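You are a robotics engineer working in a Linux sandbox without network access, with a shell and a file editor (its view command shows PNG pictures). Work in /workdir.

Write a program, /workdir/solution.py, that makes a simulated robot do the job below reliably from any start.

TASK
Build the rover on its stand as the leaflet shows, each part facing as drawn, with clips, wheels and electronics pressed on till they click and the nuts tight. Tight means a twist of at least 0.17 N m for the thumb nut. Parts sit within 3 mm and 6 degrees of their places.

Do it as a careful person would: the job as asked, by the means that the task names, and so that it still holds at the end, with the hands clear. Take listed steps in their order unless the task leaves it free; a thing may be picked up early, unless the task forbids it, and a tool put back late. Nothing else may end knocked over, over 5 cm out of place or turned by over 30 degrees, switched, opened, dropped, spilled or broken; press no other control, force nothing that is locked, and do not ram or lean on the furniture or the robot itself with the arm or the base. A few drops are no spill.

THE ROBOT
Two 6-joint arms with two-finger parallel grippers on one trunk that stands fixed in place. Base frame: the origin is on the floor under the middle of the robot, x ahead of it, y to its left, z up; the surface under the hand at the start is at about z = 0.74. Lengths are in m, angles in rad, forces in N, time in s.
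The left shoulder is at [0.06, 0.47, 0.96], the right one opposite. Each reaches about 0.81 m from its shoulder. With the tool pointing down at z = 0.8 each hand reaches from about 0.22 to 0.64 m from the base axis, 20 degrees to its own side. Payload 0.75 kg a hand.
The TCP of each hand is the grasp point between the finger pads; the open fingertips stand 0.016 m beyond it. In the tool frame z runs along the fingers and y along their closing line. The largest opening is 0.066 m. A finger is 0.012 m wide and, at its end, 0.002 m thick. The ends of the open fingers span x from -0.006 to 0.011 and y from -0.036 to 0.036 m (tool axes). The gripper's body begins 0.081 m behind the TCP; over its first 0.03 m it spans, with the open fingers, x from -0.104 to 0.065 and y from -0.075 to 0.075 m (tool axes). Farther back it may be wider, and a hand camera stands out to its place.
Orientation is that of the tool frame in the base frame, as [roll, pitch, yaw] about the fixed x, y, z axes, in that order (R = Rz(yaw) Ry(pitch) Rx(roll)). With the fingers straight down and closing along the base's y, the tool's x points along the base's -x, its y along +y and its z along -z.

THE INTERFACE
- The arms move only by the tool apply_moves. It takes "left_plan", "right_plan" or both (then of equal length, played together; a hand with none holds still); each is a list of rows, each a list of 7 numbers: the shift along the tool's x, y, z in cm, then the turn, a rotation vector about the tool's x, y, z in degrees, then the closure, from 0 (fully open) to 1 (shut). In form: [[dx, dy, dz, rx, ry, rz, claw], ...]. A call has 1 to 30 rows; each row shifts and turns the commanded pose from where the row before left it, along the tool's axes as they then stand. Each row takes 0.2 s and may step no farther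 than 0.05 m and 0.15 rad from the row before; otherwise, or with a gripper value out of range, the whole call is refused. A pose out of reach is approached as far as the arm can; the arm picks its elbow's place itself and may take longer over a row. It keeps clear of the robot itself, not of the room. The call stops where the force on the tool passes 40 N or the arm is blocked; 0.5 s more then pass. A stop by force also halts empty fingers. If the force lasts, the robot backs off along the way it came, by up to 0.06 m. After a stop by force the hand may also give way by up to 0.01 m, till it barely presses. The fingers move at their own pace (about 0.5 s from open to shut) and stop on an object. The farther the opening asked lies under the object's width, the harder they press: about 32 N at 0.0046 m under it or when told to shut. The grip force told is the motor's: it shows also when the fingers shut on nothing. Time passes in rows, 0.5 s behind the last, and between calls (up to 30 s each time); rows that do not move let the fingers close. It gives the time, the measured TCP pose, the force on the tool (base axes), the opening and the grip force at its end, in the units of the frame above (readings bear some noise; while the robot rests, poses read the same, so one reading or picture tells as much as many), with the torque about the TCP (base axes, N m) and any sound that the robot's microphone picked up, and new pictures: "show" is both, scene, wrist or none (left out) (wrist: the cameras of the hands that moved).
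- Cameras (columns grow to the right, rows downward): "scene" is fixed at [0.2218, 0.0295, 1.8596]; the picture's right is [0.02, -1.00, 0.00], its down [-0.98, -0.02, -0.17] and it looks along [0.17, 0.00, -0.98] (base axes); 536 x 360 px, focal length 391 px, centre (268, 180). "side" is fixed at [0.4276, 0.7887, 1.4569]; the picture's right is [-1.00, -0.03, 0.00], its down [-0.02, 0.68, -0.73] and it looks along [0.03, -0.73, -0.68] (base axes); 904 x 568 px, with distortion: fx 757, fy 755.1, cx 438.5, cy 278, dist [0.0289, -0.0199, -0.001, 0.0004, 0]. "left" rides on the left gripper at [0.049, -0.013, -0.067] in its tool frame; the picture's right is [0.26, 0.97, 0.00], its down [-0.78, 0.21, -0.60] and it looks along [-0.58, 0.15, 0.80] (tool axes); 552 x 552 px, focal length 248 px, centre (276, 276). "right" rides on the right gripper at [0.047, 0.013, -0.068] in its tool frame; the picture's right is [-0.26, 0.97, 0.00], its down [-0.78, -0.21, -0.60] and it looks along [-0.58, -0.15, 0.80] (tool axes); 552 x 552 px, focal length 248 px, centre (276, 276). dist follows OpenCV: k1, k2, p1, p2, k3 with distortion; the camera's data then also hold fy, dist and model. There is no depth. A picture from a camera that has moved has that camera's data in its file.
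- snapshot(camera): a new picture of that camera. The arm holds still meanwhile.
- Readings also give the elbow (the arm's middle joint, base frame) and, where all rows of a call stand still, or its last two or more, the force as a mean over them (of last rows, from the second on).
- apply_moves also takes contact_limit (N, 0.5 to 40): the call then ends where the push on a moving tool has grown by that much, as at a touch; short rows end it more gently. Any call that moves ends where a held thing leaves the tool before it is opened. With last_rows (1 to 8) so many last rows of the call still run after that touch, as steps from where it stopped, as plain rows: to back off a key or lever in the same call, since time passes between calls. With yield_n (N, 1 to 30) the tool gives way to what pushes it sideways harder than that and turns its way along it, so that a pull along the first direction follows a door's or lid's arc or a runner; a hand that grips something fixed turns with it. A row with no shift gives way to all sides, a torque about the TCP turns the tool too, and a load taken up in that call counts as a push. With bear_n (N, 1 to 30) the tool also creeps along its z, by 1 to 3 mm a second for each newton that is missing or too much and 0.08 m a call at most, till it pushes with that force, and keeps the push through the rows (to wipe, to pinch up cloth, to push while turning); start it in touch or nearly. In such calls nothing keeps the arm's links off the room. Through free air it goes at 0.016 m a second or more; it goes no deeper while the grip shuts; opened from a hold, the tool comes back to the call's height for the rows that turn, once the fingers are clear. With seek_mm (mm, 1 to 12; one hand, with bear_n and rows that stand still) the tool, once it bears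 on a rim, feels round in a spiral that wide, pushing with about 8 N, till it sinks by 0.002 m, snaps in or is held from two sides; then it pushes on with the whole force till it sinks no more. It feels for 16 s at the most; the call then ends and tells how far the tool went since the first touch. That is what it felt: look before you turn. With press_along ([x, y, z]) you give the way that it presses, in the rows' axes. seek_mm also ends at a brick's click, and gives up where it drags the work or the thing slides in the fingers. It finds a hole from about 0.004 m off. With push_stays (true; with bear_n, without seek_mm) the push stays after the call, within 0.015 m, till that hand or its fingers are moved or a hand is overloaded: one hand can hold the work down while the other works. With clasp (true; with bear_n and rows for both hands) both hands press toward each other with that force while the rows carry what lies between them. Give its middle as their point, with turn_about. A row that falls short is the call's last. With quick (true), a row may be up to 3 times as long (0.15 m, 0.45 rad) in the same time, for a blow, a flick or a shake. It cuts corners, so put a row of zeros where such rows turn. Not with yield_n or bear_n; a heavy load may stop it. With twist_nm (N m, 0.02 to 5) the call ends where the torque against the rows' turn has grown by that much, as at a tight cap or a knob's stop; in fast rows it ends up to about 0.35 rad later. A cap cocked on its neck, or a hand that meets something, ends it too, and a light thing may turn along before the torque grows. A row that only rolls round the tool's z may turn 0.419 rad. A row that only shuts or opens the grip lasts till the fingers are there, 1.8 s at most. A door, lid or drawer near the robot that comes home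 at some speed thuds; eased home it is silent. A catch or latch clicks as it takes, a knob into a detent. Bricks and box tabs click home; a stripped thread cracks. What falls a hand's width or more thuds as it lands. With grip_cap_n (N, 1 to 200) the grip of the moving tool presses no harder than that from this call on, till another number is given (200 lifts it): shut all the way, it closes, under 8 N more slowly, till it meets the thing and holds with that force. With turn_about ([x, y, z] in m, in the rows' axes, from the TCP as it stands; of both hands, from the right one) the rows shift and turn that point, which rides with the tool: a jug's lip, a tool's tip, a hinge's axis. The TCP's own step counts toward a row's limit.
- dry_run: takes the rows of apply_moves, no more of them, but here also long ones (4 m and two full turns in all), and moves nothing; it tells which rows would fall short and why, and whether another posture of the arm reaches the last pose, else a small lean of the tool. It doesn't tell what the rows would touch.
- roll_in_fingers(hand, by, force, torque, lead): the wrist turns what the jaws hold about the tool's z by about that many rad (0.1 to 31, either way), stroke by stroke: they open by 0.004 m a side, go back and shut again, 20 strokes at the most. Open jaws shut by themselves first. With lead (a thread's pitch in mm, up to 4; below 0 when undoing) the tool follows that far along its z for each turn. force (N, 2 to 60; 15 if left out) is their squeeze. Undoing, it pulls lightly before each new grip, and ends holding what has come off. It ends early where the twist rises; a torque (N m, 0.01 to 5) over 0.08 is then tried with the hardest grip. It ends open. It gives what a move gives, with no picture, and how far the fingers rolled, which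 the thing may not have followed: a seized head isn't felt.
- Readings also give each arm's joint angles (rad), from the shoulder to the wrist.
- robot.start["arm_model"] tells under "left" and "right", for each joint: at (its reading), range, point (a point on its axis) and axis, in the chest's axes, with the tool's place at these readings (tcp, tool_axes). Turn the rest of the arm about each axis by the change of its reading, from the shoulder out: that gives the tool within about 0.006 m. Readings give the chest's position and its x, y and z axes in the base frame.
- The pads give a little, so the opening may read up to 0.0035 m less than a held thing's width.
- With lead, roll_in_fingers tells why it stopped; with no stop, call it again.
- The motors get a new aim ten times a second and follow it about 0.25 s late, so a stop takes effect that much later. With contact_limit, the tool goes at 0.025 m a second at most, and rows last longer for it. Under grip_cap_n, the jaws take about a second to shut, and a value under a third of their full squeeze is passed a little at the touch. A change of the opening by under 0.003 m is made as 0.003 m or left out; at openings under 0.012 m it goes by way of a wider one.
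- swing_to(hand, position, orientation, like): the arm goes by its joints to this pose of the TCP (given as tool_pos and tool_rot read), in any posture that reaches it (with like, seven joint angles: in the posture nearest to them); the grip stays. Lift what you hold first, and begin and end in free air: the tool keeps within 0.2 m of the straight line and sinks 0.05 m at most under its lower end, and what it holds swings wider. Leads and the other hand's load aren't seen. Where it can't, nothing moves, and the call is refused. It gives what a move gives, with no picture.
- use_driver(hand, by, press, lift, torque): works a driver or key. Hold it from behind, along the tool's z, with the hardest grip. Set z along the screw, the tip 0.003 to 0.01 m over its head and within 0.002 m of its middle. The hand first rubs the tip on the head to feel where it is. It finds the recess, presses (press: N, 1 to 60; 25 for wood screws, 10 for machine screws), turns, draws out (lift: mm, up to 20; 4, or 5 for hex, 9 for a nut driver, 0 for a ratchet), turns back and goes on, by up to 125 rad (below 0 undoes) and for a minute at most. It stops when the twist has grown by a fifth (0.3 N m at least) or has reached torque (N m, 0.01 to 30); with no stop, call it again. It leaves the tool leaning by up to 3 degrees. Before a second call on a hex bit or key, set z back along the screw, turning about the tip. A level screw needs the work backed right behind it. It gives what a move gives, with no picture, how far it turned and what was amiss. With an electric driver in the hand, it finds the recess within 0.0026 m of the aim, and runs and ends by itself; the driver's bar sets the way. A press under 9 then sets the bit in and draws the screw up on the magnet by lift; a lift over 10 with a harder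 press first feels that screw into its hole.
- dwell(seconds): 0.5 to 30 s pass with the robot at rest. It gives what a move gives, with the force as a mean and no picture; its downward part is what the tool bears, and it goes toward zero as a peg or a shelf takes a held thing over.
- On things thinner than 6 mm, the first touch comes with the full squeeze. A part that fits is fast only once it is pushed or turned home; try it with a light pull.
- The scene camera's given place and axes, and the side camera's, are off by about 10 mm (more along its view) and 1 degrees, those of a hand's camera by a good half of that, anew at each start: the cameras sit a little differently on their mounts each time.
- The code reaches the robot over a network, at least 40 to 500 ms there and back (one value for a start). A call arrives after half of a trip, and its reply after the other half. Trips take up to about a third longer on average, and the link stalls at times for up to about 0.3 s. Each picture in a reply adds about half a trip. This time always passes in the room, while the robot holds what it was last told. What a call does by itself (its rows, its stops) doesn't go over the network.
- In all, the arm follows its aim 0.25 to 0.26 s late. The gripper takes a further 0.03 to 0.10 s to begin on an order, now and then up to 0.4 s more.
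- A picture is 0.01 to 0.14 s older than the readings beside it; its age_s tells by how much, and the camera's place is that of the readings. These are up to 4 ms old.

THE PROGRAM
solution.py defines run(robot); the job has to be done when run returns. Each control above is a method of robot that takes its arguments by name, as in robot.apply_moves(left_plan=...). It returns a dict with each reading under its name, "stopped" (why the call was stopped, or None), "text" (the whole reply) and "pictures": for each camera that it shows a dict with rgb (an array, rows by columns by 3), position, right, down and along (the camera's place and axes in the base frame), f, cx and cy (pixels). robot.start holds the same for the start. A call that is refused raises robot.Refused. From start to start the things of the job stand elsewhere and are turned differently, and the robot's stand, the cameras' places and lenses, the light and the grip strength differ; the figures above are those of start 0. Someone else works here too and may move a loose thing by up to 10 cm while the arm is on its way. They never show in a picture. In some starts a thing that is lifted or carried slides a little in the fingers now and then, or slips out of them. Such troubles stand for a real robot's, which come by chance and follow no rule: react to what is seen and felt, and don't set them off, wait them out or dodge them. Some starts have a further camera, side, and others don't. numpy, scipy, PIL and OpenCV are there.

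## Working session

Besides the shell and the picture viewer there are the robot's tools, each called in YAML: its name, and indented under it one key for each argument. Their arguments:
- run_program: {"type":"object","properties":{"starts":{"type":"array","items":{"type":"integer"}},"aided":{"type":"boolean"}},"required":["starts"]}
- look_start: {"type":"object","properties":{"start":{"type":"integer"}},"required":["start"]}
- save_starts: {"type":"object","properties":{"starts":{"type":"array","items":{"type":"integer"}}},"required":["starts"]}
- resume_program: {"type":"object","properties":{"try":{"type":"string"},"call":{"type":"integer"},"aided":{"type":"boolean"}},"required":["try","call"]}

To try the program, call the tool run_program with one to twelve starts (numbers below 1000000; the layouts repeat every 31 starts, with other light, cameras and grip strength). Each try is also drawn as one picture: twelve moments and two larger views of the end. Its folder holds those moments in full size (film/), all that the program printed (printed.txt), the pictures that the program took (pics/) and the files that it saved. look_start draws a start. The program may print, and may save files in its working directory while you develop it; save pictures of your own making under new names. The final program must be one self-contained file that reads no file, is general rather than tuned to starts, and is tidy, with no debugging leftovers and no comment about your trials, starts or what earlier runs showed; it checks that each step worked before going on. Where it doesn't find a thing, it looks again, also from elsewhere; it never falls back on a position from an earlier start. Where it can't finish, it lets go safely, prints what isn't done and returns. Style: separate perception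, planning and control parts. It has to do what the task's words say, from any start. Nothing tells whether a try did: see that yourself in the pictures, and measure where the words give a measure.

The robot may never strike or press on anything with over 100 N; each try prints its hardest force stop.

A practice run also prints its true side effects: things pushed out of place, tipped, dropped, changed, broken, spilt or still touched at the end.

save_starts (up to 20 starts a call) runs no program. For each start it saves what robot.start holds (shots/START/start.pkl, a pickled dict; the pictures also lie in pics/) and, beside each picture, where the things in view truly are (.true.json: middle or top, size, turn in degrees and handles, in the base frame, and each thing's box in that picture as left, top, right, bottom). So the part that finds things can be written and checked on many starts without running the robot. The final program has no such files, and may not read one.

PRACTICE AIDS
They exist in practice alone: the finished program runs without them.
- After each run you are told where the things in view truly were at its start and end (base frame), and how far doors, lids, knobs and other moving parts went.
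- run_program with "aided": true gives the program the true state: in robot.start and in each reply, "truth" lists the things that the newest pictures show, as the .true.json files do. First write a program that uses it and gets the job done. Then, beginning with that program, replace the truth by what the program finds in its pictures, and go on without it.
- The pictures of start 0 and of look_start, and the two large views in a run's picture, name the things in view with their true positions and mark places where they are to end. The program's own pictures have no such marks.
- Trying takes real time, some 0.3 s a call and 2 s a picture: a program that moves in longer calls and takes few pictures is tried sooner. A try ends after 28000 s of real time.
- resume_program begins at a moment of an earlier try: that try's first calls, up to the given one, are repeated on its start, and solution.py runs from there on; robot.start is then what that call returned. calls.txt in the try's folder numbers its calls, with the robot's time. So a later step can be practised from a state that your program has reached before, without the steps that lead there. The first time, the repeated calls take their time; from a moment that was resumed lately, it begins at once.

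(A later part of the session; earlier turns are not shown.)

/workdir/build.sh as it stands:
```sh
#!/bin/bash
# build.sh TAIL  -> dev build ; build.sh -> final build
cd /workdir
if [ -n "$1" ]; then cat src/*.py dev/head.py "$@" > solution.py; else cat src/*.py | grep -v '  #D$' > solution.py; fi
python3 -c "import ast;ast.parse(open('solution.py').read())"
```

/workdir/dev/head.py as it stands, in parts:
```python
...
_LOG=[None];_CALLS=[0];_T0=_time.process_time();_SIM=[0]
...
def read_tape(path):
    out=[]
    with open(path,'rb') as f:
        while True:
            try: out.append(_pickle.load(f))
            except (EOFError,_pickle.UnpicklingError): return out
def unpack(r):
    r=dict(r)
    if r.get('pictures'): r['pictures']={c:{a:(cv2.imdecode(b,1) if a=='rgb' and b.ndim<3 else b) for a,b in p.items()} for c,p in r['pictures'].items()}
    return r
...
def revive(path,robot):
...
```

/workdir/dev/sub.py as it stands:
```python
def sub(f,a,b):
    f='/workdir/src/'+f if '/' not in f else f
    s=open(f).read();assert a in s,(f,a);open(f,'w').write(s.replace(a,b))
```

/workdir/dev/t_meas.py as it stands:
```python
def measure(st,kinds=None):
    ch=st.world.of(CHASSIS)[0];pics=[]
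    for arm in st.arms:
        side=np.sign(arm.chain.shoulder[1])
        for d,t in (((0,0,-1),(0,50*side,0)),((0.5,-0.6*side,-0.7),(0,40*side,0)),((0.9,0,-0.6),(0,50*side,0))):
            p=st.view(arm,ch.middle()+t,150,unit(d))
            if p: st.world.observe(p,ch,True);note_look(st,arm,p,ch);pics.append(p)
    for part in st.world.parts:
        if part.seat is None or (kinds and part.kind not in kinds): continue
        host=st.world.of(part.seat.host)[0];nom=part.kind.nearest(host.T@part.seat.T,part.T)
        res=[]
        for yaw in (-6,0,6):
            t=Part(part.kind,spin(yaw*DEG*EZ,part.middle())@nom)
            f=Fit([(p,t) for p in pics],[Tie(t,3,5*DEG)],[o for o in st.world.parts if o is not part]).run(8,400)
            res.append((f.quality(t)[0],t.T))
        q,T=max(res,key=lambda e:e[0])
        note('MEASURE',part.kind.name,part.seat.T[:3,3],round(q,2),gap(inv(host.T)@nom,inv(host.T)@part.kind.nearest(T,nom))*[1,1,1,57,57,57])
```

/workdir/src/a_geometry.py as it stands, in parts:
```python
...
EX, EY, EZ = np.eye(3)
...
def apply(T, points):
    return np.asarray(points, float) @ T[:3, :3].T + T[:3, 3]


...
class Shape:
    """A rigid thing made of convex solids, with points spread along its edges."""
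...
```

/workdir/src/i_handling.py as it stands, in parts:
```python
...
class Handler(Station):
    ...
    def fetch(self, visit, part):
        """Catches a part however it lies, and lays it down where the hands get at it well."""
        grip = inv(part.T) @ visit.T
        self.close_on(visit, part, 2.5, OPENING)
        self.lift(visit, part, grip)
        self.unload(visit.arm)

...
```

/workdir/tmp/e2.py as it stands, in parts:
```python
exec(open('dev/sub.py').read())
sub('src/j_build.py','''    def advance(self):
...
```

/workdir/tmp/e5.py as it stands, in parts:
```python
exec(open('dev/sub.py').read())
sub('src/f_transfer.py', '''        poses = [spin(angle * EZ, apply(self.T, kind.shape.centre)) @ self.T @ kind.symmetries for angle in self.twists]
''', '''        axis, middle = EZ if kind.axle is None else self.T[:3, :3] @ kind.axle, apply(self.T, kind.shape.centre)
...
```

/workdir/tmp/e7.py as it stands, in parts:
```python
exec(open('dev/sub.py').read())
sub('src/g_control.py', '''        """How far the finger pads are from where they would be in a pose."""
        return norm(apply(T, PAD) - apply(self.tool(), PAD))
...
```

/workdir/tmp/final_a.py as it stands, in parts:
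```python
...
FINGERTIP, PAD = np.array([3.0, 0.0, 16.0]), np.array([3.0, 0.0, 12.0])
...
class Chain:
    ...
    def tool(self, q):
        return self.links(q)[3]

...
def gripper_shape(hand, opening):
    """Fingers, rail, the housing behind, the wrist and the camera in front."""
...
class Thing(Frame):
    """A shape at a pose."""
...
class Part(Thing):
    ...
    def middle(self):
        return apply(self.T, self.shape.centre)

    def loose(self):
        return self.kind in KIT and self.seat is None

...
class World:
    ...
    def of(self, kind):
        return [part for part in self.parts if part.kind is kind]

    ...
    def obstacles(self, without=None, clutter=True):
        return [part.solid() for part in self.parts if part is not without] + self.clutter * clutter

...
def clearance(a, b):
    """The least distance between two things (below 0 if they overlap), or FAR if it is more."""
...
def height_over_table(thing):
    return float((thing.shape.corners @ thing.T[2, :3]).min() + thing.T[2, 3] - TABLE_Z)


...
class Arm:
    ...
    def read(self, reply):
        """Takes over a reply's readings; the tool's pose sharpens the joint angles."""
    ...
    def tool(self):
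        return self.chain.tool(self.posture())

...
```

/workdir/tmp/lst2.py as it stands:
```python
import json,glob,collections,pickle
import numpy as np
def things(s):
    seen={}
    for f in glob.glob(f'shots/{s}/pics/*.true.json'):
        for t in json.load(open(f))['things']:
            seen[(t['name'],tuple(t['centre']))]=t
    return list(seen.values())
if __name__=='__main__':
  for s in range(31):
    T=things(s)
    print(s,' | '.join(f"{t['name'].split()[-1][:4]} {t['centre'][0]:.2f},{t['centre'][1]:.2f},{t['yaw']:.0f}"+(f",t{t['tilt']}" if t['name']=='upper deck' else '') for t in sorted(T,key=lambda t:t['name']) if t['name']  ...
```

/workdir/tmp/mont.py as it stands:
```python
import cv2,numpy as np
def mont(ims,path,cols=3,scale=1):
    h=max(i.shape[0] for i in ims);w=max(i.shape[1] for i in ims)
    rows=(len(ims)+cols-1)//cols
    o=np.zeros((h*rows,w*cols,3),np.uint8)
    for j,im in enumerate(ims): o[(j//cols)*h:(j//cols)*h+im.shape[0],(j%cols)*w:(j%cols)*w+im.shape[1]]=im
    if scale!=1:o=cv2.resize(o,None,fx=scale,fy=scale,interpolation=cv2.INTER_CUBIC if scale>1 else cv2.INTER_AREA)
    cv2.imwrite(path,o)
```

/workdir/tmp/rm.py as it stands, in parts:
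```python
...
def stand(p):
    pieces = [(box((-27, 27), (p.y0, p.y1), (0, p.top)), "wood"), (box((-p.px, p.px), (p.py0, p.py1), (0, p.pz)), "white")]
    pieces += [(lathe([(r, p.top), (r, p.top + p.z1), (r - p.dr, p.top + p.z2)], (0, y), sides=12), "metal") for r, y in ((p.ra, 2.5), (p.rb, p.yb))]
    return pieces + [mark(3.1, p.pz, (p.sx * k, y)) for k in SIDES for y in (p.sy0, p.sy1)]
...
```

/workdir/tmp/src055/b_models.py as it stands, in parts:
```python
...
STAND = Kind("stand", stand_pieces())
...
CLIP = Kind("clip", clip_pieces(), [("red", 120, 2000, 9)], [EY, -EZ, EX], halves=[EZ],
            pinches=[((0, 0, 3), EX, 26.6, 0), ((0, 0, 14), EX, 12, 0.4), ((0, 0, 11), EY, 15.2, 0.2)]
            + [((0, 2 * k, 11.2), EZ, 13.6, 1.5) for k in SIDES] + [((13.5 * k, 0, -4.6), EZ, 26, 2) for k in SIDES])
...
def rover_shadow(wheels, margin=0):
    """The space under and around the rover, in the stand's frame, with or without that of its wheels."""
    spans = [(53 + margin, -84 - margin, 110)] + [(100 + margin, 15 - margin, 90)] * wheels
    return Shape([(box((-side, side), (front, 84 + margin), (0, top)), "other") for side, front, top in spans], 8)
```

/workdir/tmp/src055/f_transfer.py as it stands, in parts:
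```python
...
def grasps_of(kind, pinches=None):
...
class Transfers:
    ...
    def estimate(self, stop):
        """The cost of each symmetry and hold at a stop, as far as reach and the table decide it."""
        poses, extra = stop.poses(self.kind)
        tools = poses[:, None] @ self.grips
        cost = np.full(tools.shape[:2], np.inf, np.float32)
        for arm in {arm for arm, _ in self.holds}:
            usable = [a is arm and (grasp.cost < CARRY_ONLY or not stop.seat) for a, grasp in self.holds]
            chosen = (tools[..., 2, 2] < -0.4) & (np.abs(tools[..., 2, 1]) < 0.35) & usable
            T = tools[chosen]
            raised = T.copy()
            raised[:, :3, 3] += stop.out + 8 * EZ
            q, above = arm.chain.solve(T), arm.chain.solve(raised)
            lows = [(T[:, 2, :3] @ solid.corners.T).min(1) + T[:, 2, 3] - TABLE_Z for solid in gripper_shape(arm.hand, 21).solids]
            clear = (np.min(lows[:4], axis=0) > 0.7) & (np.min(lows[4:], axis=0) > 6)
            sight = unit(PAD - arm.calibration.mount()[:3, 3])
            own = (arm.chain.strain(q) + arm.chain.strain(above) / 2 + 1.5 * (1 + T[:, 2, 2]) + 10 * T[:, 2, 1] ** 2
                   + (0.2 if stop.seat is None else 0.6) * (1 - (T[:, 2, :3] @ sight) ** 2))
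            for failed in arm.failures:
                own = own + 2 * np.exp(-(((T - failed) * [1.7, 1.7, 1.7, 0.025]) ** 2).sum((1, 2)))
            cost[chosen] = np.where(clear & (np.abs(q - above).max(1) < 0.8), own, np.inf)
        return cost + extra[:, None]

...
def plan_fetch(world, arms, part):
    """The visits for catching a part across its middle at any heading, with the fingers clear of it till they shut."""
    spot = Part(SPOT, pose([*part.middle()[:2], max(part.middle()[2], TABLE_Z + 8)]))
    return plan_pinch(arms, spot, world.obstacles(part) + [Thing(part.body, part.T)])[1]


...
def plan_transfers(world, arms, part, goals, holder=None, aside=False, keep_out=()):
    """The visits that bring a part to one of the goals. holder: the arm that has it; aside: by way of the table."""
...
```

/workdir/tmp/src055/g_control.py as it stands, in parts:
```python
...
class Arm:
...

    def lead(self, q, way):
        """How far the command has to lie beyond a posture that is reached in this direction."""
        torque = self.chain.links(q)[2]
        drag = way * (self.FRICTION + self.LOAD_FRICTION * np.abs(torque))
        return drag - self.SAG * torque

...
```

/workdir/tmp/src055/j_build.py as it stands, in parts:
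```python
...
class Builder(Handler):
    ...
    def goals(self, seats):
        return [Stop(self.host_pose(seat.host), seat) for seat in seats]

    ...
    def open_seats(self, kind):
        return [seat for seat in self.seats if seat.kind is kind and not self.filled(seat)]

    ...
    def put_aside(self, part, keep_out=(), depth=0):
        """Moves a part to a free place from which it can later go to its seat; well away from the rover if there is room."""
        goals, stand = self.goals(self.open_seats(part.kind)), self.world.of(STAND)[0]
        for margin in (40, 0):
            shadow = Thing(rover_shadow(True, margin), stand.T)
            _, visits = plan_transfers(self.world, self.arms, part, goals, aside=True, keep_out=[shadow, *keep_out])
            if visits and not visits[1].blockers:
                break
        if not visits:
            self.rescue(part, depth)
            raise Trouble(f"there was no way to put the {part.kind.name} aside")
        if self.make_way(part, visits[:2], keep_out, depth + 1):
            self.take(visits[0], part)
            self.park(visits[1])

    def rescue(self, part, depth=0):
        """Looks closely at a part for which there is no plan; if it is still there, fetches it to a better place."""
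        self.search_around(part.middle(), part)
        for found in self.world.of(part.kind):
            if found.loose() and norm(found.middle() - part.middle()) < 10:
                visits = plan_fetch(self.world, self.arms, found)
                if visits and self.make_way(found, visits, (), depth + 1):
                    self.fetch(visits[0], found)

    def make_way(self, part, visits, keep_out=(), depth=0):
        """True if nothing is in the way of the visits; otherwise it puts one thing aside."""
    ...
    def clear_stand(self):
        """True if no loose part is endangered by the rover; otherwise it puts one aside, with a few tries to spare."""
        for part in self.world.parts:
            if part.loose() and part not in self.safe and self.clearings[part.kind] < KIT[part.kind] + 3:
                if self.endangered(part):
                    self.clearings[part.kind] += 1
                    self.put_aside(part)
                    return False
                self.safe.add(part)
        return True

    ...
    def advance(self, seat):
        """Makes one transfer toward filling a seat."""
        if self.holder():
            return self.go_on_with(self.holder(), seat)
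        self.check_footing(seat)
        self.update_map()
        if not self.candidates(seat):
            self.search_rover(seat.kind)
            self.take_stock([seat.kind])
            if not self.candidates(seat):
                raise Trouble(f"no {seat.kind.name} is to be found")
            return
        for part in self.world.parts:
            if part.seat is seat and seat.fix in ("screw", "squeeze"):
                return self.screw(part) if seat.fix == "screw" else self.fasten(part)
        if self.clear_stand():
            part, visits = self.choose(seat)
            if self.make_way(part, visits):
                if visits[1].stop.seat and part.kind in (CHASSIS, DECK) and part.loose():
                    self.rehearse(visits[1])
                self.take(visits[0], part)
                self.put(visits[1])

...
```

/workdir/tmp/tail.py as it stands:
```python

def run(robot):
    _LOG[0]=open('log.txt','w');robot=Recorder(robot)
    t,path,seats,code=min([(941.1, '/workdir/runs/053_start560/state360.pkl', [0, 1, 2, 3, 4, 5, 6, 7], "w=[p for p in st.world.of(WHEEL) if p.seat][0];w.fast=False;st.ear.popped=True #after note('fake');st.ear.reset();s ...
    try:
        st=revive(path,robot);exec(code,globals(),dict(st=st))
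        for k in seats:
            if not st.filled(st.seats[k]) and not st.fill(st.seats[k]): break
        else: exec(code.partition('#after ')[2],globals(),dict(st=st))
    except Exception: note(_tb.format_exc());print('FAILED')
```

View /workdir/tmp/a.png

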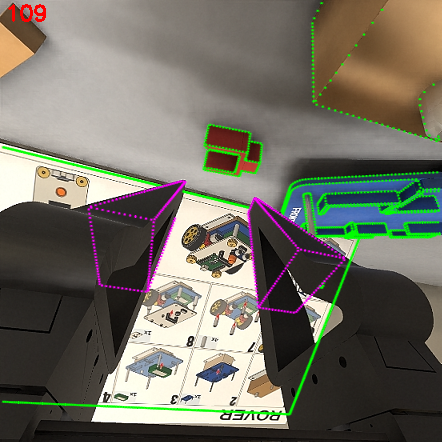

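```bash
cd /workdir; export OMP_NUM_THREADS=1 OPENBLAS_NUM_THREADS=1; cat src/b_zrobot.py | sed -n 60,119p; grep -n "class Replay" -A40 dev/head.py | head -70; grep -n "def take" -B32 -A32 src/i_handling.py
```

```text
        shoulder = (np.arctan2(np.hypot(wrist[..., 0], wrist[..., 1]), wrist[..., 2]) - crank
                    - np.arctan2(fore * np.sin(bend), upper + fore * np.cos(bend)))
        M = turns(1, -shoulder - elbow) @ turns(2, -waist) @ T[..., :3, :3]
        return np.stack([waist, shoulder, elbow, np.arctan2(M[..., 1, 2], M[..., 0, 2]),
                         np.arccos(np.clip(M[..., 2, 2], -1, 1)), np.arctan2(M[..., 2, 1], -M[..., 2, 0])], -1)

    def allows(self, q):
        return ((q > self.LOW) & (q < self.HIGH)).all(-1)

    def strain(self, q):
        """How awkward postures are: close to a limit, stretched or with the wrist nearly straight."""
        room = np.minimum(q - self.LOW, self.HIGH - q)
        cost = (np.clip(1 - room / [0.2, 0.15, 0.35, 0.5, 0.4, 0.2], 0, 1) ** 2).sum(-1) + 0.1 * np.abs(q[..., 3])
        return np.where(self.allows(q), cost, np.inf)


def finger_pieces(opening, margin=0.0):
    """The tapering ends of both fingers, in the tool's frame."""
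    wider = margin * np.array([-1, 1])
    return [(np.vstack([box((-2, 8) + wider, k * (opening / 2 + np.array([0.15, 1.75]) + wider), (16 + margin,)),
                        box((-18.6, 17.7) + 2 * wider, k * (opening / 2 + np.array([4.5, 22.2]) + 2 * wider), (-32,))]),
             "black") for k in SIDES]


def finger_root_pieces(opening):
    levels = [((-18.6, 17.7), (4.5, 22.2), -32), ((-25, 28), (5, 25), -41), ((-28, 28), (6, 25), -55),
              ((-20, 20), (3, 25), -73)]
    return [(np.vstack([box(x, k * (opening / 2 + np.array(y)), (z,)) for x, y, z in levels]), "black") for k in SIDES]


def finger_shape(opening, margin=0.0):
    return Shape(finger_pieces(opening, margin), 1.5)


def finger_root_shape(opening):
    return Shape(finger_root_pieces(opening), 50)


@functools.lru_cache(maxsize=None)
def gripper_shape(hand, opening):
    """Fingers, rail, the housing behind, the wrist and the camera in front."""
    camera = -15 if hand == "left" else 15
    body = [np.vstack([box((-24, 24), (-78, 78), (-102, -70)), box((-34,), (-78, 78), (-102, -87))]),
            np.vstack([box((-109,), (-26, 26), (-120, -86)), box((-30,), (-26, 26), (-145, -87))]),
            box((-38, 30), (-30, 30), (-225, -100)),
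            np.vstack([box((43, 70), (camera - 15, camera + 15), (-95, -64)),
                       box((22,), (camera - 7, camera + 7), (-90, -76))])]
    return Shape(finger_pieces(opening) + finger_root_pieces(opening) + [(corners, "black") for corners in body], 5)


@functools.lru_cache(maxsize=None)
def limb_shape():
    """Upper arm or forearm, from the joint at its root, in short lengths."""
    return Shape([(rod(42, (z, z + 40), sides=8), "black") for z in range(-20, 280, 40)], 50)


def trunk_shape():
    """The platform that carries the arms, and their feet."""
    feet = [(rod(105, (800, 990), (60, 470 * k)), "black") for k in SIDES]
    return Shape(feet + [(box((-100, 182), (-680, 680), (760, 845)), "black")], 20)
32:class Replay:
33-    class Refused(Exception): pass
34-    class End(BaseException): pass
35-    def __init__(s,path,at=None):
36-        s.tape=read_tape(path+'/tape.pkl');s.start=s.tape[0][3];s.k=0
37-        if at is not None: s.k=[t[0] for t in s.tape].index(at)
38-    def __getattr__(s,name):
39-        def call(**k):
40-            s.k+=1
41-            if s.k>=len(s.tape): raise s.End()
42-            n,nm,kk,r=s.tape[s.k];_CALLS[0]=n;_SIM[0]=r.get('time_s',_SIM[0])
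43-            assert nm==name,(n,nm,name)
44-            return unpack(r)
45-        return call
46-class _P(_pickle.Pickler):
47-    def persistent_id(s,o):
48-        if isinstance(o,(Recorder,Replay)): return ('robot',)
49-        if isinstance(o,Kind): return ('kind',o.name)
50-        if isinstance(o,type) and globals().get(o.__name__) is o and o.__module__==Kind.__module__: return ('class',o.__name__)
51-        if isinstance(o,Shape):
52-            for k in globals().values():
53-                if isinstance(k,Kind):
54-                    if k.shape is o: return ('shape',k.name)
55-                    if k.body is o: return ('body',k.name)
56-    def reducer_override(s,o):
57-        if type(o).__module__==Kind.__module__ and not isinstance(o,type) and hasattr(o,'__dict__') and globals().get(type(o).__name__) is type(o):
58-            import copyreg
59-            return copyreg._reconstructor,(type(o),object,None),o.__dict__
60-        return NotImplemented
61-def save_state(o,path):
62-    with open(path,'wb') as f: _P(f).dump((_CALLS[0],o))
63-def load_state(path,robot=None):
64-    kinds={k.name:k for k in globals().values() if isinstance(k,Kind)}
65-    class U(_pickle.Unpickler):
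66-        def persistent_load(s,p):
67-            return robot if p[0]=='robot' else globals()[p[1]] if p[0]=='class' else kinds[p[1]] if p[0]=='kind' else getattr(kinds[p[1]],p[0])
68-    n,o=U(open(path,'rb')).load();_CALLS[0]=n;return o
69-def note_look(st,arm,picture,focus):
70-    if not _LOG[0]: return
71-    _os.makedirs('looks',exist_ok=True)
72-    things=[Part(p.kind,p.T) for p in st.world.parts if picture.share_seen(p)>0.1 and norm(p.middle()-picture.T[:3,3])<350]
80-        note_look(self, arm, picture, part)  #D
81-        arm.close_in(part.T @ grip, PAD, -EZ, heights, show="wrist")
82-        self.look(arm, part)
83-        arm.reach_in(part.T @ grip, [10, 4, 0])
84-        arm.set_opening(0, show="wrist")
85-        if not narrowest < arm.opening < widest:
86-            arm.failures.append(arm.tool())
87-            arm.set_opening(visit.grasp.opening)
88-            arm.glide(pose(visit.stop.out) @ arm.tool())
89-            part.absences = 9
90-            raise Trouble(f"the {part.kind.name} is not properly between the fingers")
91-
92-    def lift(self, visit, part, grip):
93-        """Makes a pinched part the hand's load and raises it, after drawing it out from under the rover if need be.
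94-
95-        One that is stuck is let go again.
96-        """
97-        arm = visit.arm
98-        self.world.parts.remove(part)
99-        arm.held = Load(part.kind, inv(arm.tool()) @ part.T, grip, arm.opening + 1)
100-        arm.held.refused = visit.grasp.cost >= CARRY_ONLY
101-        arm.held.settle(arm.picture(), self.world.parts)
102-        if part.seat is None and Router(arm.chain, arm.bodies()[1:], Room(self.world.rover())).headroom(arm.tool(), 0 * EZ) < 3:
103-            arm.glide(pose(self.router(arm).sidestep(arm.tool())) @ arm.tool())
104-        try:
105-            arm.glide(pose(1.2 * visit.stop.out) @ arm.tool(), show="wrist")
106-        except Trouble:
107-            if arm.overloaded() and arm.gripping():
108-                self.let_go(arm, visit.grasp.opening, part.seat, part.levels).absences = 9
109-            raise
110-        self.look(arm)
111-
112:    def take(self, visit, part):
113-        grasp = visit.grasp
114-        square = inv(part.T) @ part.kind.nearest(part.T, visit.T @ inv(grasp.T)) @ grasp.T
115-        widest = max(width for _, axis, width, _ in part.kind.pinches if abs(axis @ grasp.T[:3, 1]) > 0.9 and width < grasp.opening)
116-        self.close_on(visit, part, grasp.width - 5.5, widest + 2.5)
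117-        self.lift(visit, part, square)
118-
119-    def fetch(self, visit, part):
120-        """Catches a part however it lies, and lays it down where the hands get at it well."""
121-        grip = inv(part.T) @ visit.T
122-        self.close_on(visit, part, 2.5, OPENING)
123-        self.lift(visit, part, grip)
124-        self.unload(visit.arm)
125-
126-    def let_go(self, arm, opening, seat=None, levels=None):
127-        """Opens the fingers and lifts the hand. Returns the part that it leaves."""
128-        arm.relax()
129-        part = Part(arm.held.kind, arm.tool() @ arm.held.T, seat, levels)
130-        arm.set_opening(opening)
131-        arm.held = None
132-        self.world.parts.append(part)
133-        arm.glide(pose(35 * EZ) @ arm.tool(), show="wrist")
134-        return part
135-
136-    def park(self, visit):
137-        arm = visit.arm
138-        goal = arm.held.kind.nearest(visit.stop.T, visit.T @ arm.held.T)
139-        self.go(arm, straight(arm.chain, goal @ inv(arm.held.T), 18 * EZ)[-1], still=2, show="wrist")
140-        self.look(arm)
141-        arm.close_in(goal @ inv(arm.held.T), PAD, -EZ, [6])
142-        arm.glide(pose(-2 * EZ) @ goal @ inv(arm.held.T))
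143-        part = self.let_go(arm, visit.grasp.opening)
144-        part.T = part.kind.settled(part.T)
```

```bash
cd /workdir; export OMP_NUM_THREADS=1 OPENBLAS_NUM_THREADS=1; cat > tmp/t588.py <<'E'
exec(open('dev/lib.py').read())
P='runs/055_start588'
b=revive(P+'/state106.pkl',None)
tape=read_tape(P+'/tape.pkl')
arm=b.arms[0]
for n,nm,kk,r in tape:
    if n in (110,111,112,113,114,120,121,128,129,136,137):
        r=unpack(r); arm.read(r); T=arm.tool()
        sh=gripper_shape('left',round(arm.opening))
        out=[]
        for ob in b.world.obstacles():
            d=clearance(Thing(sh,T),ob)
            if d<12:
                ds=[round(clearance(Thing(Shape([(s.corners,'black')],5),T),ob),1) for s in sh.solids]
                out.append((ob.part.kind.name if ob.part else None,round(d,1),ds))
        print(n,apply(T,PAD),'z',T[:3,2],'x',T[:3,0],'F',r['left_ft_force'],r['left_torque'],'h',round(height_over_table(Thing(sh,T)),1),out)
for p in b.world.parts: print(p.kind.name,p.T[:3,3],p.middle())
E
python3 tmp/t588.py; grep -n "LEAFLET\|leaflet" src/*.py | head -30
```

```text
110 [604.37  58.25 767.1 ] z [ 0.57 -0.02 -0.82] x [-0.82  0.02 -0.57] F [-2.6, 2.3, 2.5] [0.11, 0.23, 0.07] h 20.8 [('clip', 5.6, [5.8, 5.6, 30.0, 30.0, 30.0, 30.0, 30.0, 30.0])]
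111 [603.17  59.68 757.56] z [ 0.57 -0.02 -0.82] x [-0.82  0.02 -0.57] F [1.9, -1.2, 3.2] [0.13, 0.18, 0.11] h 11.4 [('stand', 6.3, [30.0, 16.6, 30.0, 6.3, 14.0, 30.0, 30.0, 12.2]), ('clip', 1.1, [4.5, 1.1, 30.0, 30.0, 30.0, 30.0, 30.0, 30.0])]
112 [605.43  58.4  756.4 ] z [ 0.58 -0.02 -0.82] x [-0.82  0.03 -0.58] F [-8.3, 7.3, 5.7] [-0.03, -0.02, -0.01] h 10.2 [('stand', 6.8, [30.0, 17.1, 30.0, 6.8, 14.1, 30.0, 30.0, 12.8]), ('clip', -0.4, [5.7, -0.4, 30.0, 30.0, 30.0, 30.0, 30.0, 30.0])]
113 [607.18  57.63 755.69] z [ 0.59 -0.02 -0.81] x [-0.81  0.03 -0.59] F [8.0, -7.8, 9.4] [0.46, 0.06, 0.19] h 9.5 [('stand', 7.9, [30.0, 16.8, 30.0, 7.9, 14.1, 30.0, 30.0, 13.1]), ('clip', -1.9, [6.3, -1.9, 30.0, 30.0, 30.0, 30.0, 30.0, 30.0])]
114 [607.07  57.38 756.27] z [ 0.59 -0.02 -0.81] x [-0.8   0.04 -0.59] F [-5.3, 4.3, -0.5] [-0.05, -0.22, -0.08] h 10.0 [('stand', 7.9, [30.0, 17.2, 30.0, 7.9, 14.4, 30.0, 30.0, 12.8]), ('clip', -1.3, [6.7, -1.3, 30.0, 30.0, 30.0, 30.0, 30.0, 30.0])]
120 [608.62  56.16 757.62] z [ 0.58 -0.04 -0.82] x [-0.81  0.04 -0.58] F [-9.1, 8.0, 6.0] [0.03, -0.02, 0.0] h 11.3 [('stand', 10.3, [30.0, 20.3, 30.0, 10.3, 17.9, 30.0, 30.0, 12.7]), ('clip', -0.3, [7.7, -0.3, 30.0, 30.0, 30.0, 30.0, 30.0, 30.0])]
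121 [610.59  55.11 756.94] z [ 0.58 -0.04 -0.81] x [-0.81  0.04 -0.58] F [-3.4, 2.4, 3.4] [-0.13, -0.11, -0.08] h 10.6 [('stand', 10.6, [30.0, 20.9, 30.0, 10.6, 18.3, 30.0, 30.0, 13.4]), ('clip', -1.4, [8.8, -1.4, 30.0, 30.0, 30.0, 30.0, 30.0, 30.0])]
128 [613.3   54.74 757.67] z [ 0.65 -0.06 -0.76] x [-0.76  0.04 -0.65] F [-5.6, 5.6, 5.6] [0.09, 0.13, 0.13] h 11.1 [('stand', 9.8, [30.0, 17.8, 30.0, 9.8, 14.6, 30.0, 30.0, 11.7]), ('clip', -2.9, [9.4, -2.9, 30.0, 30.0, 30.0, 30.0, 30.0, 30.0])]
129 [613.85  54.66 756.85] z [ 0.65 -0.05 -0.75] x [-0.75  0.06 -0.66] F [-8.7, 7.5, 10.7] [0.15, -0.32, -0.12] h 10.5 [('stand', 8.9, [30.0, 18.2, 30.0, 8.9, 14.4, 30.0, 29.1, 11.3]), ('clip', -3.2, [9.3, -3.2, 30.0, 30.0, 30.0, 30.0, 30.0, 30.0])]
136 [615.16  54.41 758.04] z [ 0.65 -0.06 -0.76] x [-0.76  0.07 -0.65] F [2.4, -4.0, 6.5] [0.23, 0.1, 0.19] h 11.7 [('stand', 10.2, [30.0, 19.5, 30.0, 10.6, 17.0, 30.0, 29.1, 10.2]), ('clip', -2.9, [9.4, -2.9, 30.0, 30.0, 30.0, 30.0, 30.0, 30.0])]
137 [616.15  53.67 758.07] z [ 0.65 -0.06 -0.76] x [-0.75  0.06 -0.65] F [-5.5, 4.6, 10.7] [0.34, 0.11, 0.21] h 11.7 [('stand', 10.3, [30.0, 19.8, 30.0, 10.3, 17.7, 30.0, 28.2, 10.8]), ('clip', -2.9, [10.1, -2.9, 30.0, 30.0, 30.0, 30.0, 30.0, 30.0])]
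leaflet [709.66  51.83 740.  ] [784.44  47.63 868.23]
stand [472.91 102.04 740.17] [487.37 102.09 766.7 ]
peg plate [482.54 441.78 739.69] [482.53 441.8  749.69]
socket block [ 438.04 -243.28  740.45] [ 438.05 -243.26  749.7 ]
board [ 280.89 -133.3   739.79] [ 280.88 -133.31  745.79]
motor [286.07  47.4  750.85] [286.4   38.95 750.85]
battery [432.43 592.39 739.6 ] [432.43 592.42 749.9 ]
wheel [299.53 475.93 775.79] [299.53 475.91 775.79]
wheel [ 325.04 -225.15  776.17] [ 325.06 -225.13  776.17]
sensor [316.24 -53.77 752.94] [324.46 -50.1  747.5 ]
clip [617.74  64.15 748.32] [617.72  64.35 748.32]
spacer [549.03 198.16 760.98] [549.03 198.16 760.98]
spacer [664.53 386.84 760.84] [664.53 386.84 760.84]
spacer [349.81 398.58 760.67] [349.81 398.58 760.67]
spacer [297.9  345.1  760.63] [297.9  345.1  760.63]
beacon [ 460.7  -328.27  750.87] [ 468.63 -332.54  750.82]
thumb nut [ 531.18 -334.4   740.09] [ 531.18 -334.4   746.59]
thumb nut [ 655.33 -271.33  740.14] [ 655.33 -271.33  746.64]
thumb nut [ 353.84 -294.54  739.94] [ 353.84 -294.54  746.44]
thumb nut [ 467.74 -107.94  739.9 ] [ 467.74 -107.94  746.4 ]
chassis [635.14 202.13 753.86] [634.33 204.41 774.31]
upper deck [335.01 265.3  743.76] [334.98 265.31 755.56]
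motor [465.43 520.59 750.89] [463.77 528.88 750.89]
clip [315.89 149.64 747.61] [316.08 149.68 747.61]
src/b_models.py:7:STAND_HEIGHT, PLATE, LEAFLET_LEAN = 40.0, 4.0, 30 * DEG
src/b_models.py:107:def leaflet_pieces():
src/b_models.py:108:    sheet = box((0, 1.5), (-210, 210), (0, 297)) @ rot(LEAFLET_LEAN * EY).T
src/b_models.py:200:LEAFLET = Kind("leaflet", leaflet_pieces(), downs=[], perches=[0])
src/b_models.py:259:    """The leaflet's steps, each a list of seats."""
src/d_map.py:348:        if part.kind not in (STAND, LEAFLET):
src/e_finder.py:28:def find_leaflet(pictures):
src/e_finder.py:29:    return find_fixture(pictures, LEAFLET, (580, 700, 820), range(-240, 241, 120), range(-28, 29, 4))
src/e_finder.py:215:    def behind_leaflet(self, part):
src/e_finder.py:217:        x, y, z = apply(inv(self.world.of(LEAFLET)[0].T), part.middle())
src/e_finder.py:218:        return abs(y) < 210 and x > z * np.tan(LEAFLET_LEAN) - 4
src/e_finder.py:230:            if quality > 0.4 and not self.behind_leaflet(part) and self.world.admits(part):
src/h_job.py:70:        """Finds the leaflet and the stand, and calibrates both arms on the stand."""
src/h_job.py:72:        leaflet = self.world.of(LEAFLET)[0] if self.world.of(LEAFLET) else find_leaflet(pictures)
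src/h_job.py:73:        stand = leaflet and find_stand(pictures, [leaflet])
src/h_job.py:75:            raise Trouble("the leaflet and the stand are not to be seen")
src/h_job.py:76:        note("leaflet", leaflet.T[:3, 3], "stand", stand.T[:3, 3])  #D
src/h_job.py:77:        self.world.parts = [leaflet, stand]
src/h_job.py:78:        self.world.table = np.vstack([stand.middle(), apply(leaflet.T, [(0, -200, 0), (0, 200, 0)])])
src/h_job.py:89:                quality = follow_up(picture, stand, 80, [leaflet])
src/j_build.py:8:    """Works through the leaflet."""
```

```bash
cd /workdir; export OMP_NUM_THREADS=1 OPENBLAS_NUM_THREADS=1; grep -n "def clip_pieces" -A14 src/b_models.py; grep -n "^CLIP" -A6 src/b_models.py; sed -n 40,84p src/i_handling.py; ls runs/055_start588/looks | tr '\n' ' '; cat >> tmp/t588.py <<'E'
c=[p for p in b.world.of(CLIP)][0]; print(c.T)
E
python3 tmp/t588.py | tail -4
```

```text
65:def clip_pieces():
66-    depth = (-7.6, 7.6)
67-    legs = [(np.vstack([box((9.9 * k, 13.3 * k), depth, (-15.2, 4.4)), box((11.1 * k, 13.3 * k), depth, (-17.6,))]), "red")
68-            for k in SIDES]
69-    return legs + [(box((-13.3, 13.3), depth, (4.4, 8.4)), "red"), (box((-6, 6), depth, (8.4, 18)), "red")]
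70-
71-
72-def wheel_pieces():
73-    """The axle lies along x; the spoked side faces +x."""
74-    return [(lathe([(30.35, -12.9), (32.5, -9.3), (32.5, 9.3), (30.35, 12.9)], axis="x", sides=32), "black"),
75-            (rod(24.3, (-13, 13), axis="x", sides=24), "yellow"), (rod(3, (-13.05, -13), axis="x"), "hole")]
76-
77-
78-def spacer_pieces():
79-    return [(rod(6, (-21, 21)), "metal"), mark(3.2, 21), mark(3.2, -21.05)]
213:CLIP = Kind("clip", clip_pieces(), [("red", 120, 2000, 9)], [EY, -EZ, EX], halves=[EZ],
214-            pinches=[((0, 0, 3), EX, 26.6, 0), ((0, 0, 14), EX, 12, 0.4), ((0, 0, 11), EY, 15.2, 0.2)]
215-            + [((0, 2 * k, 11.2), EZ, 13.6, 1.5) for k in SIDES] + [((13.5 * k, 0, -4.6), EZ, 26, 2) for k in SIDES])
216-WHEEL = Kind("wheel", wheel_pieces(), [("black", 650, 8500, 38), ("yellow", 1200, 2800, 28)], tumbles=[EX, -EX],
217-             pinches=[((0, 0, 20), EX, 26, 0), ((0, 0, 26), EX, 26, 0.2), ((0, 0, -7), EY, 63, 2)],
218-             axle=EX, perches=[36], cradle=((-21, 21), (-30, 30), (0, 11)))
219-SPACER = Kind("spacer", spacer_pieces(), [("hole", 3, 70, 42), ("hole", 3, 70, 50), ("metal", 200, 1000, 7)], [-EZ, EX],
--
235:CLIP_TOP = (0, 0, 18)
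236-HOLDERS = [PEG_PLATE, SOCKET_BLOCK, DECK_REST]
237-KIT = {CHASSIS: 1, DECK: 1, WHEEL: 2, BATTERY: 1, MOTOR: 2, BOARD: 1, CLIP: 2, BEACON: 1, SENSOR: 1, NUT: 4, SPACER: 4}
238-
239-
240-class Seat:
241-    """A part's place on the rover.
        return self.way * (self.way @ miss) - miss


class Handler(Station):
    """Takes parts up and puts them down or into their seats."""

    def pinpoint(self, picture, part):
        """Makes sure that a part is where the map has it, or finds it close by."""
        poses = [spin(angle * DEG * EZ, part.middle()) @ part.T for angle in (0, -12, 12)]
        others = [other for other in self.world.parts if other is not part]
        results = []
        for T in [part.T] + [T for _, T in match_poses(picture, part.shape, poses, 12, others)[:2]]:
            trial = Part(part.kind, T)
            fit = Fit([(picture, trial)], [Finder.tie(trial)], others).run(6, 400)
            results.append((fit.quality(trial)[0] + 0.05 * (T is part.T), trial.T))
        quality, T = max(results, key=lambda entry: entry[0])
        shift = np.abs(apply(T, part.shape.corners) - apply(part.kind.nearest(part.T, T), part.shape.corners)).max()
        note("pinpoint", part.kind.name, round(quality, 2), round(shift, 1))  #D
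        if quality < 0.35:
            part.absences = 9
            raise Trouble(f"the {part.kind.name} is not where it was")
        if shift > 2.5:
            self.world.moved(part, T)

    def descent(self, arm, T):
        """The heights over a pose at which the hand halts on its way down; past the rover it goes by short steps."""
        rover, gripper = Room(self.world.rover()), arm.bodies()[0].shape
        near = [height for height in range(16, 90, 12) if rover.around(Thing(gripper, pose(height * EZ) @ T)) < 8]
        return range(max(near) + 24, 15, -12) if near else (40, 16)

    def close_on(self, visit, part, narrowest, widest):
        """Brings the open fingers around a part and shuts them. They have to stop between two openings."""
        arm, grip = visit.arm, inv(part.T) @ visit.T
        arm.set_opening(visit.grasp.opening)
        top, *heights = self.descent(arm, visit.T)
        note("descent", top)  #D
        self.go(arm, straight(arm.chain, visit.T, top * EZ)[-1], still=2, show="wrist")
        picture = arm.picture()
        self.pinpoint(picture, part)
        self.world.observe(picture, part, True)
        note_look(self, arm, picture, part)  #D
        arm.close_in(part.T @ grip, PAD, -EZ, heights, show="wrist")
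        self.look(arm, part)
        arm.reach_in(part.T @ grip, [10, 4, 0])
        arm.set_opening(0, show="wrist")
101.pkl 106.pkl 109.pkl 110.pkl 117.pkl 118.pkl 125.pkl 126.pkl 133.pkl 134.pkl 141.pkl 142.pkl 147.pkl 148.pkl 153.pkl 155.pkl 157.pkl 158.pkl 163.pkl 164.pkl 166.pkl 169.pkl 170.pkl 173.pkl 175.pkl 176.pkl 181.pkl 182.pkl 184.pkl 187.pkl 189.pkl 191.pkl 194.pkl 195.pkl 198.pkl 200.pkl 201.pkl 206.pkl 207.pkl 209.pkl 212.pkl 214.pkl 216.pkl 219.pkl 222.pkl 224.pkl 225.pkl 230.pkl 231.pkl 233.pkl 236.pkl 237.pkl 240.pkl 243.pkl 244.pkl 249.pkl 250.pkl 255.pkl 257.pkl 258.pkl 263.pkl 264.pkl 266.pkl 269.pkl 270.pkl 271.pkl 273.pkl 275.pkl 278.pkl 279.pkl 280.pkl 281.pkl 287.pkl 49.pkl 50.pkl 55.pkl 57.pkl 62.pkl 65.pkl 66.pkl 71.pkl 72.pkl 77.pkl 79.pkl 80.pkl 85.pkl 86.pkl 91.pkl 93.pkl 94.pkl 99.pkl [[  1.     0.    -0.09 617.74]
 [  0.09   0.     1.    64.15]
 [  0.    -1.     0.   748.32]
 [  0.     0.     0.     1.  ]]
```

```bash
cd /workdir; export OMP_NUM_THREADS=1 OPENBLAS_NUM_THREADS=1; for f in runs/04[5-9]*/log.txt runs/05*/log.txt; do grep -a -A7 "plan clip [0-9.]* | . w2[6] " $f | grep -aE "plan clip|reached|TROUBLE|settle" | cut -c1-110 | sed "s|^|$(basename $(dirname $f)) |"; done | head -40; grep -n "SPOT" src/b_models.py; grep -n "def unload" -A22 src/i_handling.py; cat res.py | head -40
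```

```text
048_start410 [62 217s cpu48] plan clip 13.6 | r w26 [617. -31. 748.] tilt 45  | r w26 [ 375. -245.  753.] tilt 45  | r w15 
048_start410 [69 237s cpu48] reached [-0.42 -0.39 -1.33]
048_start410 [70 238s cpu48] settle 0.54 [-1.25 -0.41 -0.11  1.86 -1.49  0.88] pinch at [ 4.49 -1.06 12.32]
048_start432 [60 211s cpu47] plan clip 15.9 | r w26 [588. -27. 748.] tilt 35  | r w26 [ 395. -185.  748.] tilt 35  | r w27 
048_start432 [67 233s cpu48] reached [-0.68 -1.01 -0.97]
048_start432 [68 234s cpu48] settle 0.83 [ 1.44 -2.32  0.64 -0.13 -1.17  1.59] pinch at [ 2.52  0.46 11.88]
053_start565 [76 263s cpu53] plan clip 13.8 | r w26 [617. -30. 748.] tilt 45  | r w26 [ 375. -295.  753.] tilt 45  | r w15 
053_start565 [83 283s cpu53] reached [-1.69 -0.05 -2.42]
055_start587 [63 218s cpu45] plan clip 15.9 | r w26 [589. -28. 748.] tilt 35  | r w26 [ 395. -185.  748.] tilt 35  | r w27 
055_start587 [71 241s cpu46] reached [ 0.08 -0.04 -0.28]
055_start588 [106 329s cpu54] plan clip 15.4 | l w26 [618.  64. 748.] tilt 35  | l w26 [415. 370. 748.] tilt 35  | l w27 [4
055_start588 [113 346s cpu55] reached [-3.29  2.15 -7.69]
055_start588 [115 350s cpu55] TROUBLE the open fingers meet something
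055_start588 [115 350s cpu56] plan clip 17.4 | l w26 [618.  64. 748.] tilt 35  | l w26 [415. 370. 748.] tilt 35  | l w27 [4
055_start588 [121 361s cpu56] reached [-2.73  2.13 -8.81]
055_start588 [123 365s cpu56] TROUBLE the open fingers meet something
055_start588 [123 365s cpu59] plan clip 19.5 | l w26 [622.  61. 748.] tilt 40  | l w26 [415. 370. 748.] tilt 40  | l w27 [4
055_start588 [129 379s cpu59] reached [-3.1   2.51 -8.85]
055_start588 [131 382s cpu59] TROUBLE the open fingers meet something
055_start588 [131 382s cpu62] plan clip 21.2 | l w26 [625.  61. 748.] tilt 40  | l w26 [415. 370. 748.] tilt 40  | l w27 [4
055_start588 [137 395s cpu62] reached [-2.62  2.02 -9.98]
055_start588 [139 398s cpu62] TROUBLE the open fingers meet something
231:SPOT = Kind("spot", [(rod(1, (-1, 1)), "other")], pinches=[((0, 0, 0), EX, width, width / 50) for width in (25, 38, 55)], axle=EZ)
157:    def unload(self, arm):
158-        """Lays a load down as it hangs in the fingers, and looks how it came to lie."""
159-        T = plan_unloading(self.world, arm)
160-        if T is None:
161-            raise Trouble(f"there is no room to lay the {arm.held.kind.name} down")
162-        self.go(arm, arm.chain.solve(pose(20 * EZ) @ T))
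163-        arm.close_in(T, PAD, -EZ, [10, 4, 0])
164-        part = self.let_go(arm, arm.opening + 12)
165-        self.world.lose(part)
166-        self.search_around(part.middle())
167-
168-    def gauge(self, fitting):
169-        """Looks how far the held part is from home. One that tips the rover by a shallow seat's rim has not got in at all."""
170-        picture = self.look(fitting.arm, fitting.host)[0]
171-        if fitting.seat.kind in (BATTERY, MOTOR) and self.world.tipped(picture):
172-            return fitting.seat.depth
173-        return fitting.short()
174-
175-    def enter(self, fitting, aside, turn):
176-        """Nears a seat and feels whether the held part goes in."""
177-        arm, depth, rim, way = fitting.arm, fitting.seat.depth, fitting.seat.rim, fitting.way
178-        arm.close_in(fitting.aim(depth, aside, turn), fitting.tip(), way, [11, 7], show="wrist")
179-        self.look(arm, fitting.host)
#!/usr/bin/env python3
# res.py RUN:CALL:SEATS[:code] ... : dev build that resumes from saved states (picked by sim time); SEATS = slice or list
import sys,glob,os,re
cases=[]
for a in sys.argv[1:]:
    run,call,seats,*code=a.split(':',3);d=glob.glob('/workdir/runs/%03d_*'%int(run.split('_')[0])+(run.split('_')[1] if '_' in run else ''))[0]
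    t=[float(l.split()[1]) for l in open(d+'/calls.txt') if l.split() and l.split()[0]==call][0]
    seats=[int(x) for x in seats.split(',')] if ',' in seats else list(range(int(seats)))
    cases.append((t,f'{d}/state{call}.pkl',seats,code[0] if code else 'pass'));print(os.path.basename(d),call,t)
open('/workdir/tmp/tail.py','w').write(f'''
def run(robot):
    _LOG[0]=open('log.txt','w');robot=Recorder(robot)
    t,path,seats,code=min({cases!r},key=lambda c:abs(c[0]-robot.start['time_s']))
    try:
        st=revive(path,robot);exec(code,globals(),dict(st=st))
        for k in seats:
            if not st.filled(st.seats[k]) and not st.fill(st.seats[k]): break
        else: exec(code.partition('#after ')[2],globals(),dict(st=st))
    except Exception: note(_tb.format_exc());print('FAILED')
''')
os.system('cd /workdir && ./build.sh dev/t_meas.py tmp/tail.py')
```

```bash
cd /workdir; export OMP_NUM_THREADS=1 OPENBLAS_NUM_THREADS=1; cat > tmp/e1.py <<'E'
exec(open('dev/sub.py').read())
sub('src/b_models.py','((13.5 * k, 0, -4.6), EZ, 26, 2)','((15.5 * k, 0, -4.6), EZ, 26, 2)')
sub('src/f_transfer.py','''            for failed in arm.failures:
                own = own + 2 * np.exp(-(((T - failed) * [1.7, 1.7, 1.7, 0.025]) ** 2).sum((1, 2)))
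''','')
sub('src/f_transfer.py','''(1 - (T[:, 2, :3] @ sight) ** 2))
''','''(1 - (T[:, 2, :3] @ sight) ** 2) + 2 * arm.failures_near(T))
''')
sub('src/g_control.py','''    def lead(self, q, way):''','''    def failures_near(self, T):
        """How often things went wrong at about these poses of the tool."""
        return sum(np.exp(-(((T - failed) * [1.7, 1.7, 1.7, 0.025]) ** 2).sum((-2, -1))) for failed in self.failures)

    def lead(self, q, way):''')
sub('src/j_build.py','''        if self.make_way(part, visits[:2], keep_out, depth + 1):''','''        if self.ready(part, visits[:2], keep_out, depth + 1):''')
sub('src/j_build.py','''            if self.make_way(part, visits):
                if visits[1]''','''            if self.ready(part, visits):
                if visits[1]''')
sub('src/j_build.py','''                visits = plan_fetch(self.world, self.arms, found)
                if visits and self.make_way(found, visits, (), depth + 1):
                    self.fetch(visits[0], found)
''','''                self.catch(found, depth)

    def catch(self, part, depth):
        """Fetches a loose part to a better place, or makes way for that. Returns False if no hand gets at it."""
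        visits = plan_fetch(self.world, self.arms, part)
        if visits and self.make_way(part, visits, (), depth + 1):
            self.fetch(visits[0], part)
        return bool(visits)

    def ready(self, part, visits, keep_out=(), depth=0):
        """True if a transfer can begin. A loose part is caught in another way where its pinch has failed twice."""
        if part.loose() and visits[0].arm.failures_near(visits[0].T) > 1.3 and self.catch(part, depth):
            return False
        return self.make_way(part, visits, keep_out, depth)
''')
sub('src/j_build.py','KIT[part.kind] + 3','KIT[part.kind] + 4')
E
python3 tmp/e1.py; cat > tmp/t588b.py <<'E'
exec(open('dev/lib.py').read())
itself=Thing(CLIP.body,np.eye(4))
for x in (13.5,14.5,15,15.5,16):
    gs=grasps_of(CLIP,(((x,0,-4.6),(0,0,1),26,2),))
    print(x,[(int(round(np.degrees(np.arctan2(g.T[0,2],g.T[1,2])))),round(clearance(Thing(gripper_shape('left',g.opening),g.T),itself),1)) for g in gs if g.T[2,1]>0 and g.T[1,2]>0.3])
for r,c in (('055_start588',106),('055_start587',63),('053_start565',76)):
    b=revive(f'runs/{r}/state{c}.pkl',None)
    _LOG[0]=sys.stdout
    p=max(b.world.of(CLIP),key=lambda p:p.T[0,3]); stand=b.world.of(STAND)[0]
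    plan_transfers(b.world,b.arms,p,b.goals(b.open_seats(CLIP)),aside=True,keep_out=[Thing(rover_shadow(True,40),stand.T)])
    v=plan_fetch(b.world,b.arms,p); print('fetch',v and (v[0].arm.hand,v[0].grasp.width,v[0].T[:3,1],v[0].T[:3,2],v[0].blockers))
E
python3 tmp/t588b.py
```

```text
13.5 [(-5, 0.9), (-10, 1.6), (-15, 1.6), (-20, 1.4), (-25, 1.3), (-30, 1.2), (-35, 1.1), (-40, 1.1), (-45, 1.1), (-50, 1.2), (-55, 1.4), (-60, 1.5), (-65, 1.8), (-70, 2.0)]
14.5 [(0, 1.1), (-5, 1.8), (-10, 2.6), (-15, 2.6), (-20, 2.4), (-25, 2.3), (-30, 2.2), (-35, 2.1), (-40, 2.1), (-45, 2.1), (-50, 2.2), (-55, 2.4), (-60, 2.5), (-65, 2.8), (-70, 3.0)]
15 [(0, 1.6), (-5, 2.3), (-10, 3.1), (-15, 3.1), (-20, 2.9), (-25, 2.8), (-30, 2.7), (-35, 2.6), (-40, 2.6), (-45, 2.6), (-50, 2.7), (-55, 2.9), (-60, 3.0), (-65, 3.3), (-70, 3.5), (5, 0.8)]
15.5 [(0, 2.1), (-5, 2.8), (-10, 3.6), (-15, 3.6), (-20, 3.4), (-25, 3.1), (-30, 3.1), (-35, 3.1), (-40, 3.1), (-45, 3.1), (-50, 3.0), (-55, 3.2), (-60, 3.4), (-65, 3.8), (-70, 4.0), (5, 1.3)]
16 [(0, 2.6), (-5, 3.3), (-10, 4.1), (-15, 4.1), (-20, 3.9), (-25, 3.6), (-30, 3.2), (-35, 3.5), (-40, 3.6), (-45, 3.6), (-50, 3.3), (-55, 3.4), (-60, 3.7), (-65, 4.3), (-70, 4.4), (10, 0.8), (5, 1.7)]
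[106 0s cpu2] plan clip 15.4 | l w26 [618.  64. 748.] tilt 35  | l w26 [415. 370. 748.] tilt 35  | l w27 [415. 370. 748.] tilt 35  | l w27 [495.  63. 802.] tilt 55 
fetch ('left', 38, array([0., 1., 0.]), array([ 0.71, -0.  , -0.71]), set())
[63 0s cpu3] plan clip 14.2 | r w26 [589. -28. 748.] tilt 45  | r w26 [ 290. -185.  753.] tilt 45  | r w15 [ 290. -185.  753.] tilt 50  | r w15 [493.  36. 802.] tilt 40 
fetch ('right', 38, array([-0.97,  0.26,  0.  ]), array([ 0.18,  0.68, -0.71]), set())
[76 0s cpu4] plan clip 13.6 | r w26 [617. -30. 748.] tilt 45  | r w26 [ 375. -295.  753.] tilt 45  | r w15 [ 375. -295.  753.] tilt 50  | r w15 [500.  39. 802.] tilt 40 
fetch ('right', 38, array([-0.87,  0.5 ,  0.  ]), array([ 0.35,  0.61, -0.71]), set())
```

```bash
cd /workdir; export OMP_NUM_THREADS=1 OPENBLAS_NUM_THREADS=1; ./res.py "55_start588:106:1" "55_start587:63:1"
```

```text
055_start588 106 328.9
055_start587 63 218.5
```

resume_program:
  try: "055_start588"
  call: 106

```text
start 588: the program ran to its end; ended at 456 s after 53 calls; force stops 0; side effects: none; picture: runs/056_start588/film.png
truly, at the start (base frame, m): rover chassis middle [0.499, 0.317, 0.784], turned -82.0 degrees; upper deck middle [0.577, -0.069, 0.768], turned -168.0 degrees; rover battery middle [0.434, 0.591, 0.75], turned 32.0 degrees; rover motor middle [0.387, 0.188, 0.751], turned 2.0 degrees; rover motor middle [0.288, 0.037, 0.751], turned 163.0 degrees; tall spacer middle [0.299, 0.343, 0.761], turned 76.0 degrees; tall spacer middle [0.351, 0.397, 0.761], turned 95.0 degrees; tall spacer middle [0.666, 0.385, 0.761], turned 6.0 degrees; tall spacer middle [0.551, 0.196, 0.761], turned -153.0 degrees; rover wheel middle [0.301, 0.474, 0.776], turned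 -176.0 degrees; motor clip middle [0.619, 0.062, 0.748], turned -175.0 degrees; rover wheel middle [0.326, -0.227, 0.776], turned -31.0 degrees; motor clip middle [0.362, 0.071, 0.748], turned -4.0 degrees; thumb nut middle [0.656, -0.274, 0.746], turned 100.0 degrees; thumb nut middle [0.355, -0.296, 0.746], turned 41.0 degrees; thumb nut middle [0.469, -0.11, 0.746], turned -82.0 degrees
truly, at the end (base frame, m): rover chassis middle [0.475, 0.1, 0.804], turned -90.0 degrees; upper deck middle [0.336, 0.263, 0.756], turned 120.0 degrees; rover battery middle [0.434, 0.591, 0.75], turned 32.0 degrees; rover motor middle [0.465, 0.528, 0.751], turned 30.0 degrees; rover motor middle [0.288, 0.037, 0.751], turned 163.0 degrees; tall spacer middle [0.299, 0.343, 0.761], turned 76.0 degrees; tall spacer middle [0.351, 0.397, 0.761], turned 95.0 degrees; tall spacer middle [0.666, 0.385, 0.761], turned 6.0 degrees; tall spacer middle [0.296, 0.097, 0.761], turned 24.0 degrees; rover wheel middle [0.301, 0.474, 0.776], turned -176.0 degrees; motor clip middle [0.416, 0.368, 0.748], turned 40.0 degrees; rover wheel middle [0.326, -0.227, 0.776], turned -31.0 degrees; motor clip middle [0.317, 0.148, 0.748], turned 100.0 degrees; thumb nut middle [0.656, -0.274, 0.746], turned 100.0 degrees; thumb nut middle [0.355, -0.296, 0.746], turned 41.0 degrees; thumb nut middle [0.469, -0.11, 0.746], turned -82.0 degrees
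```

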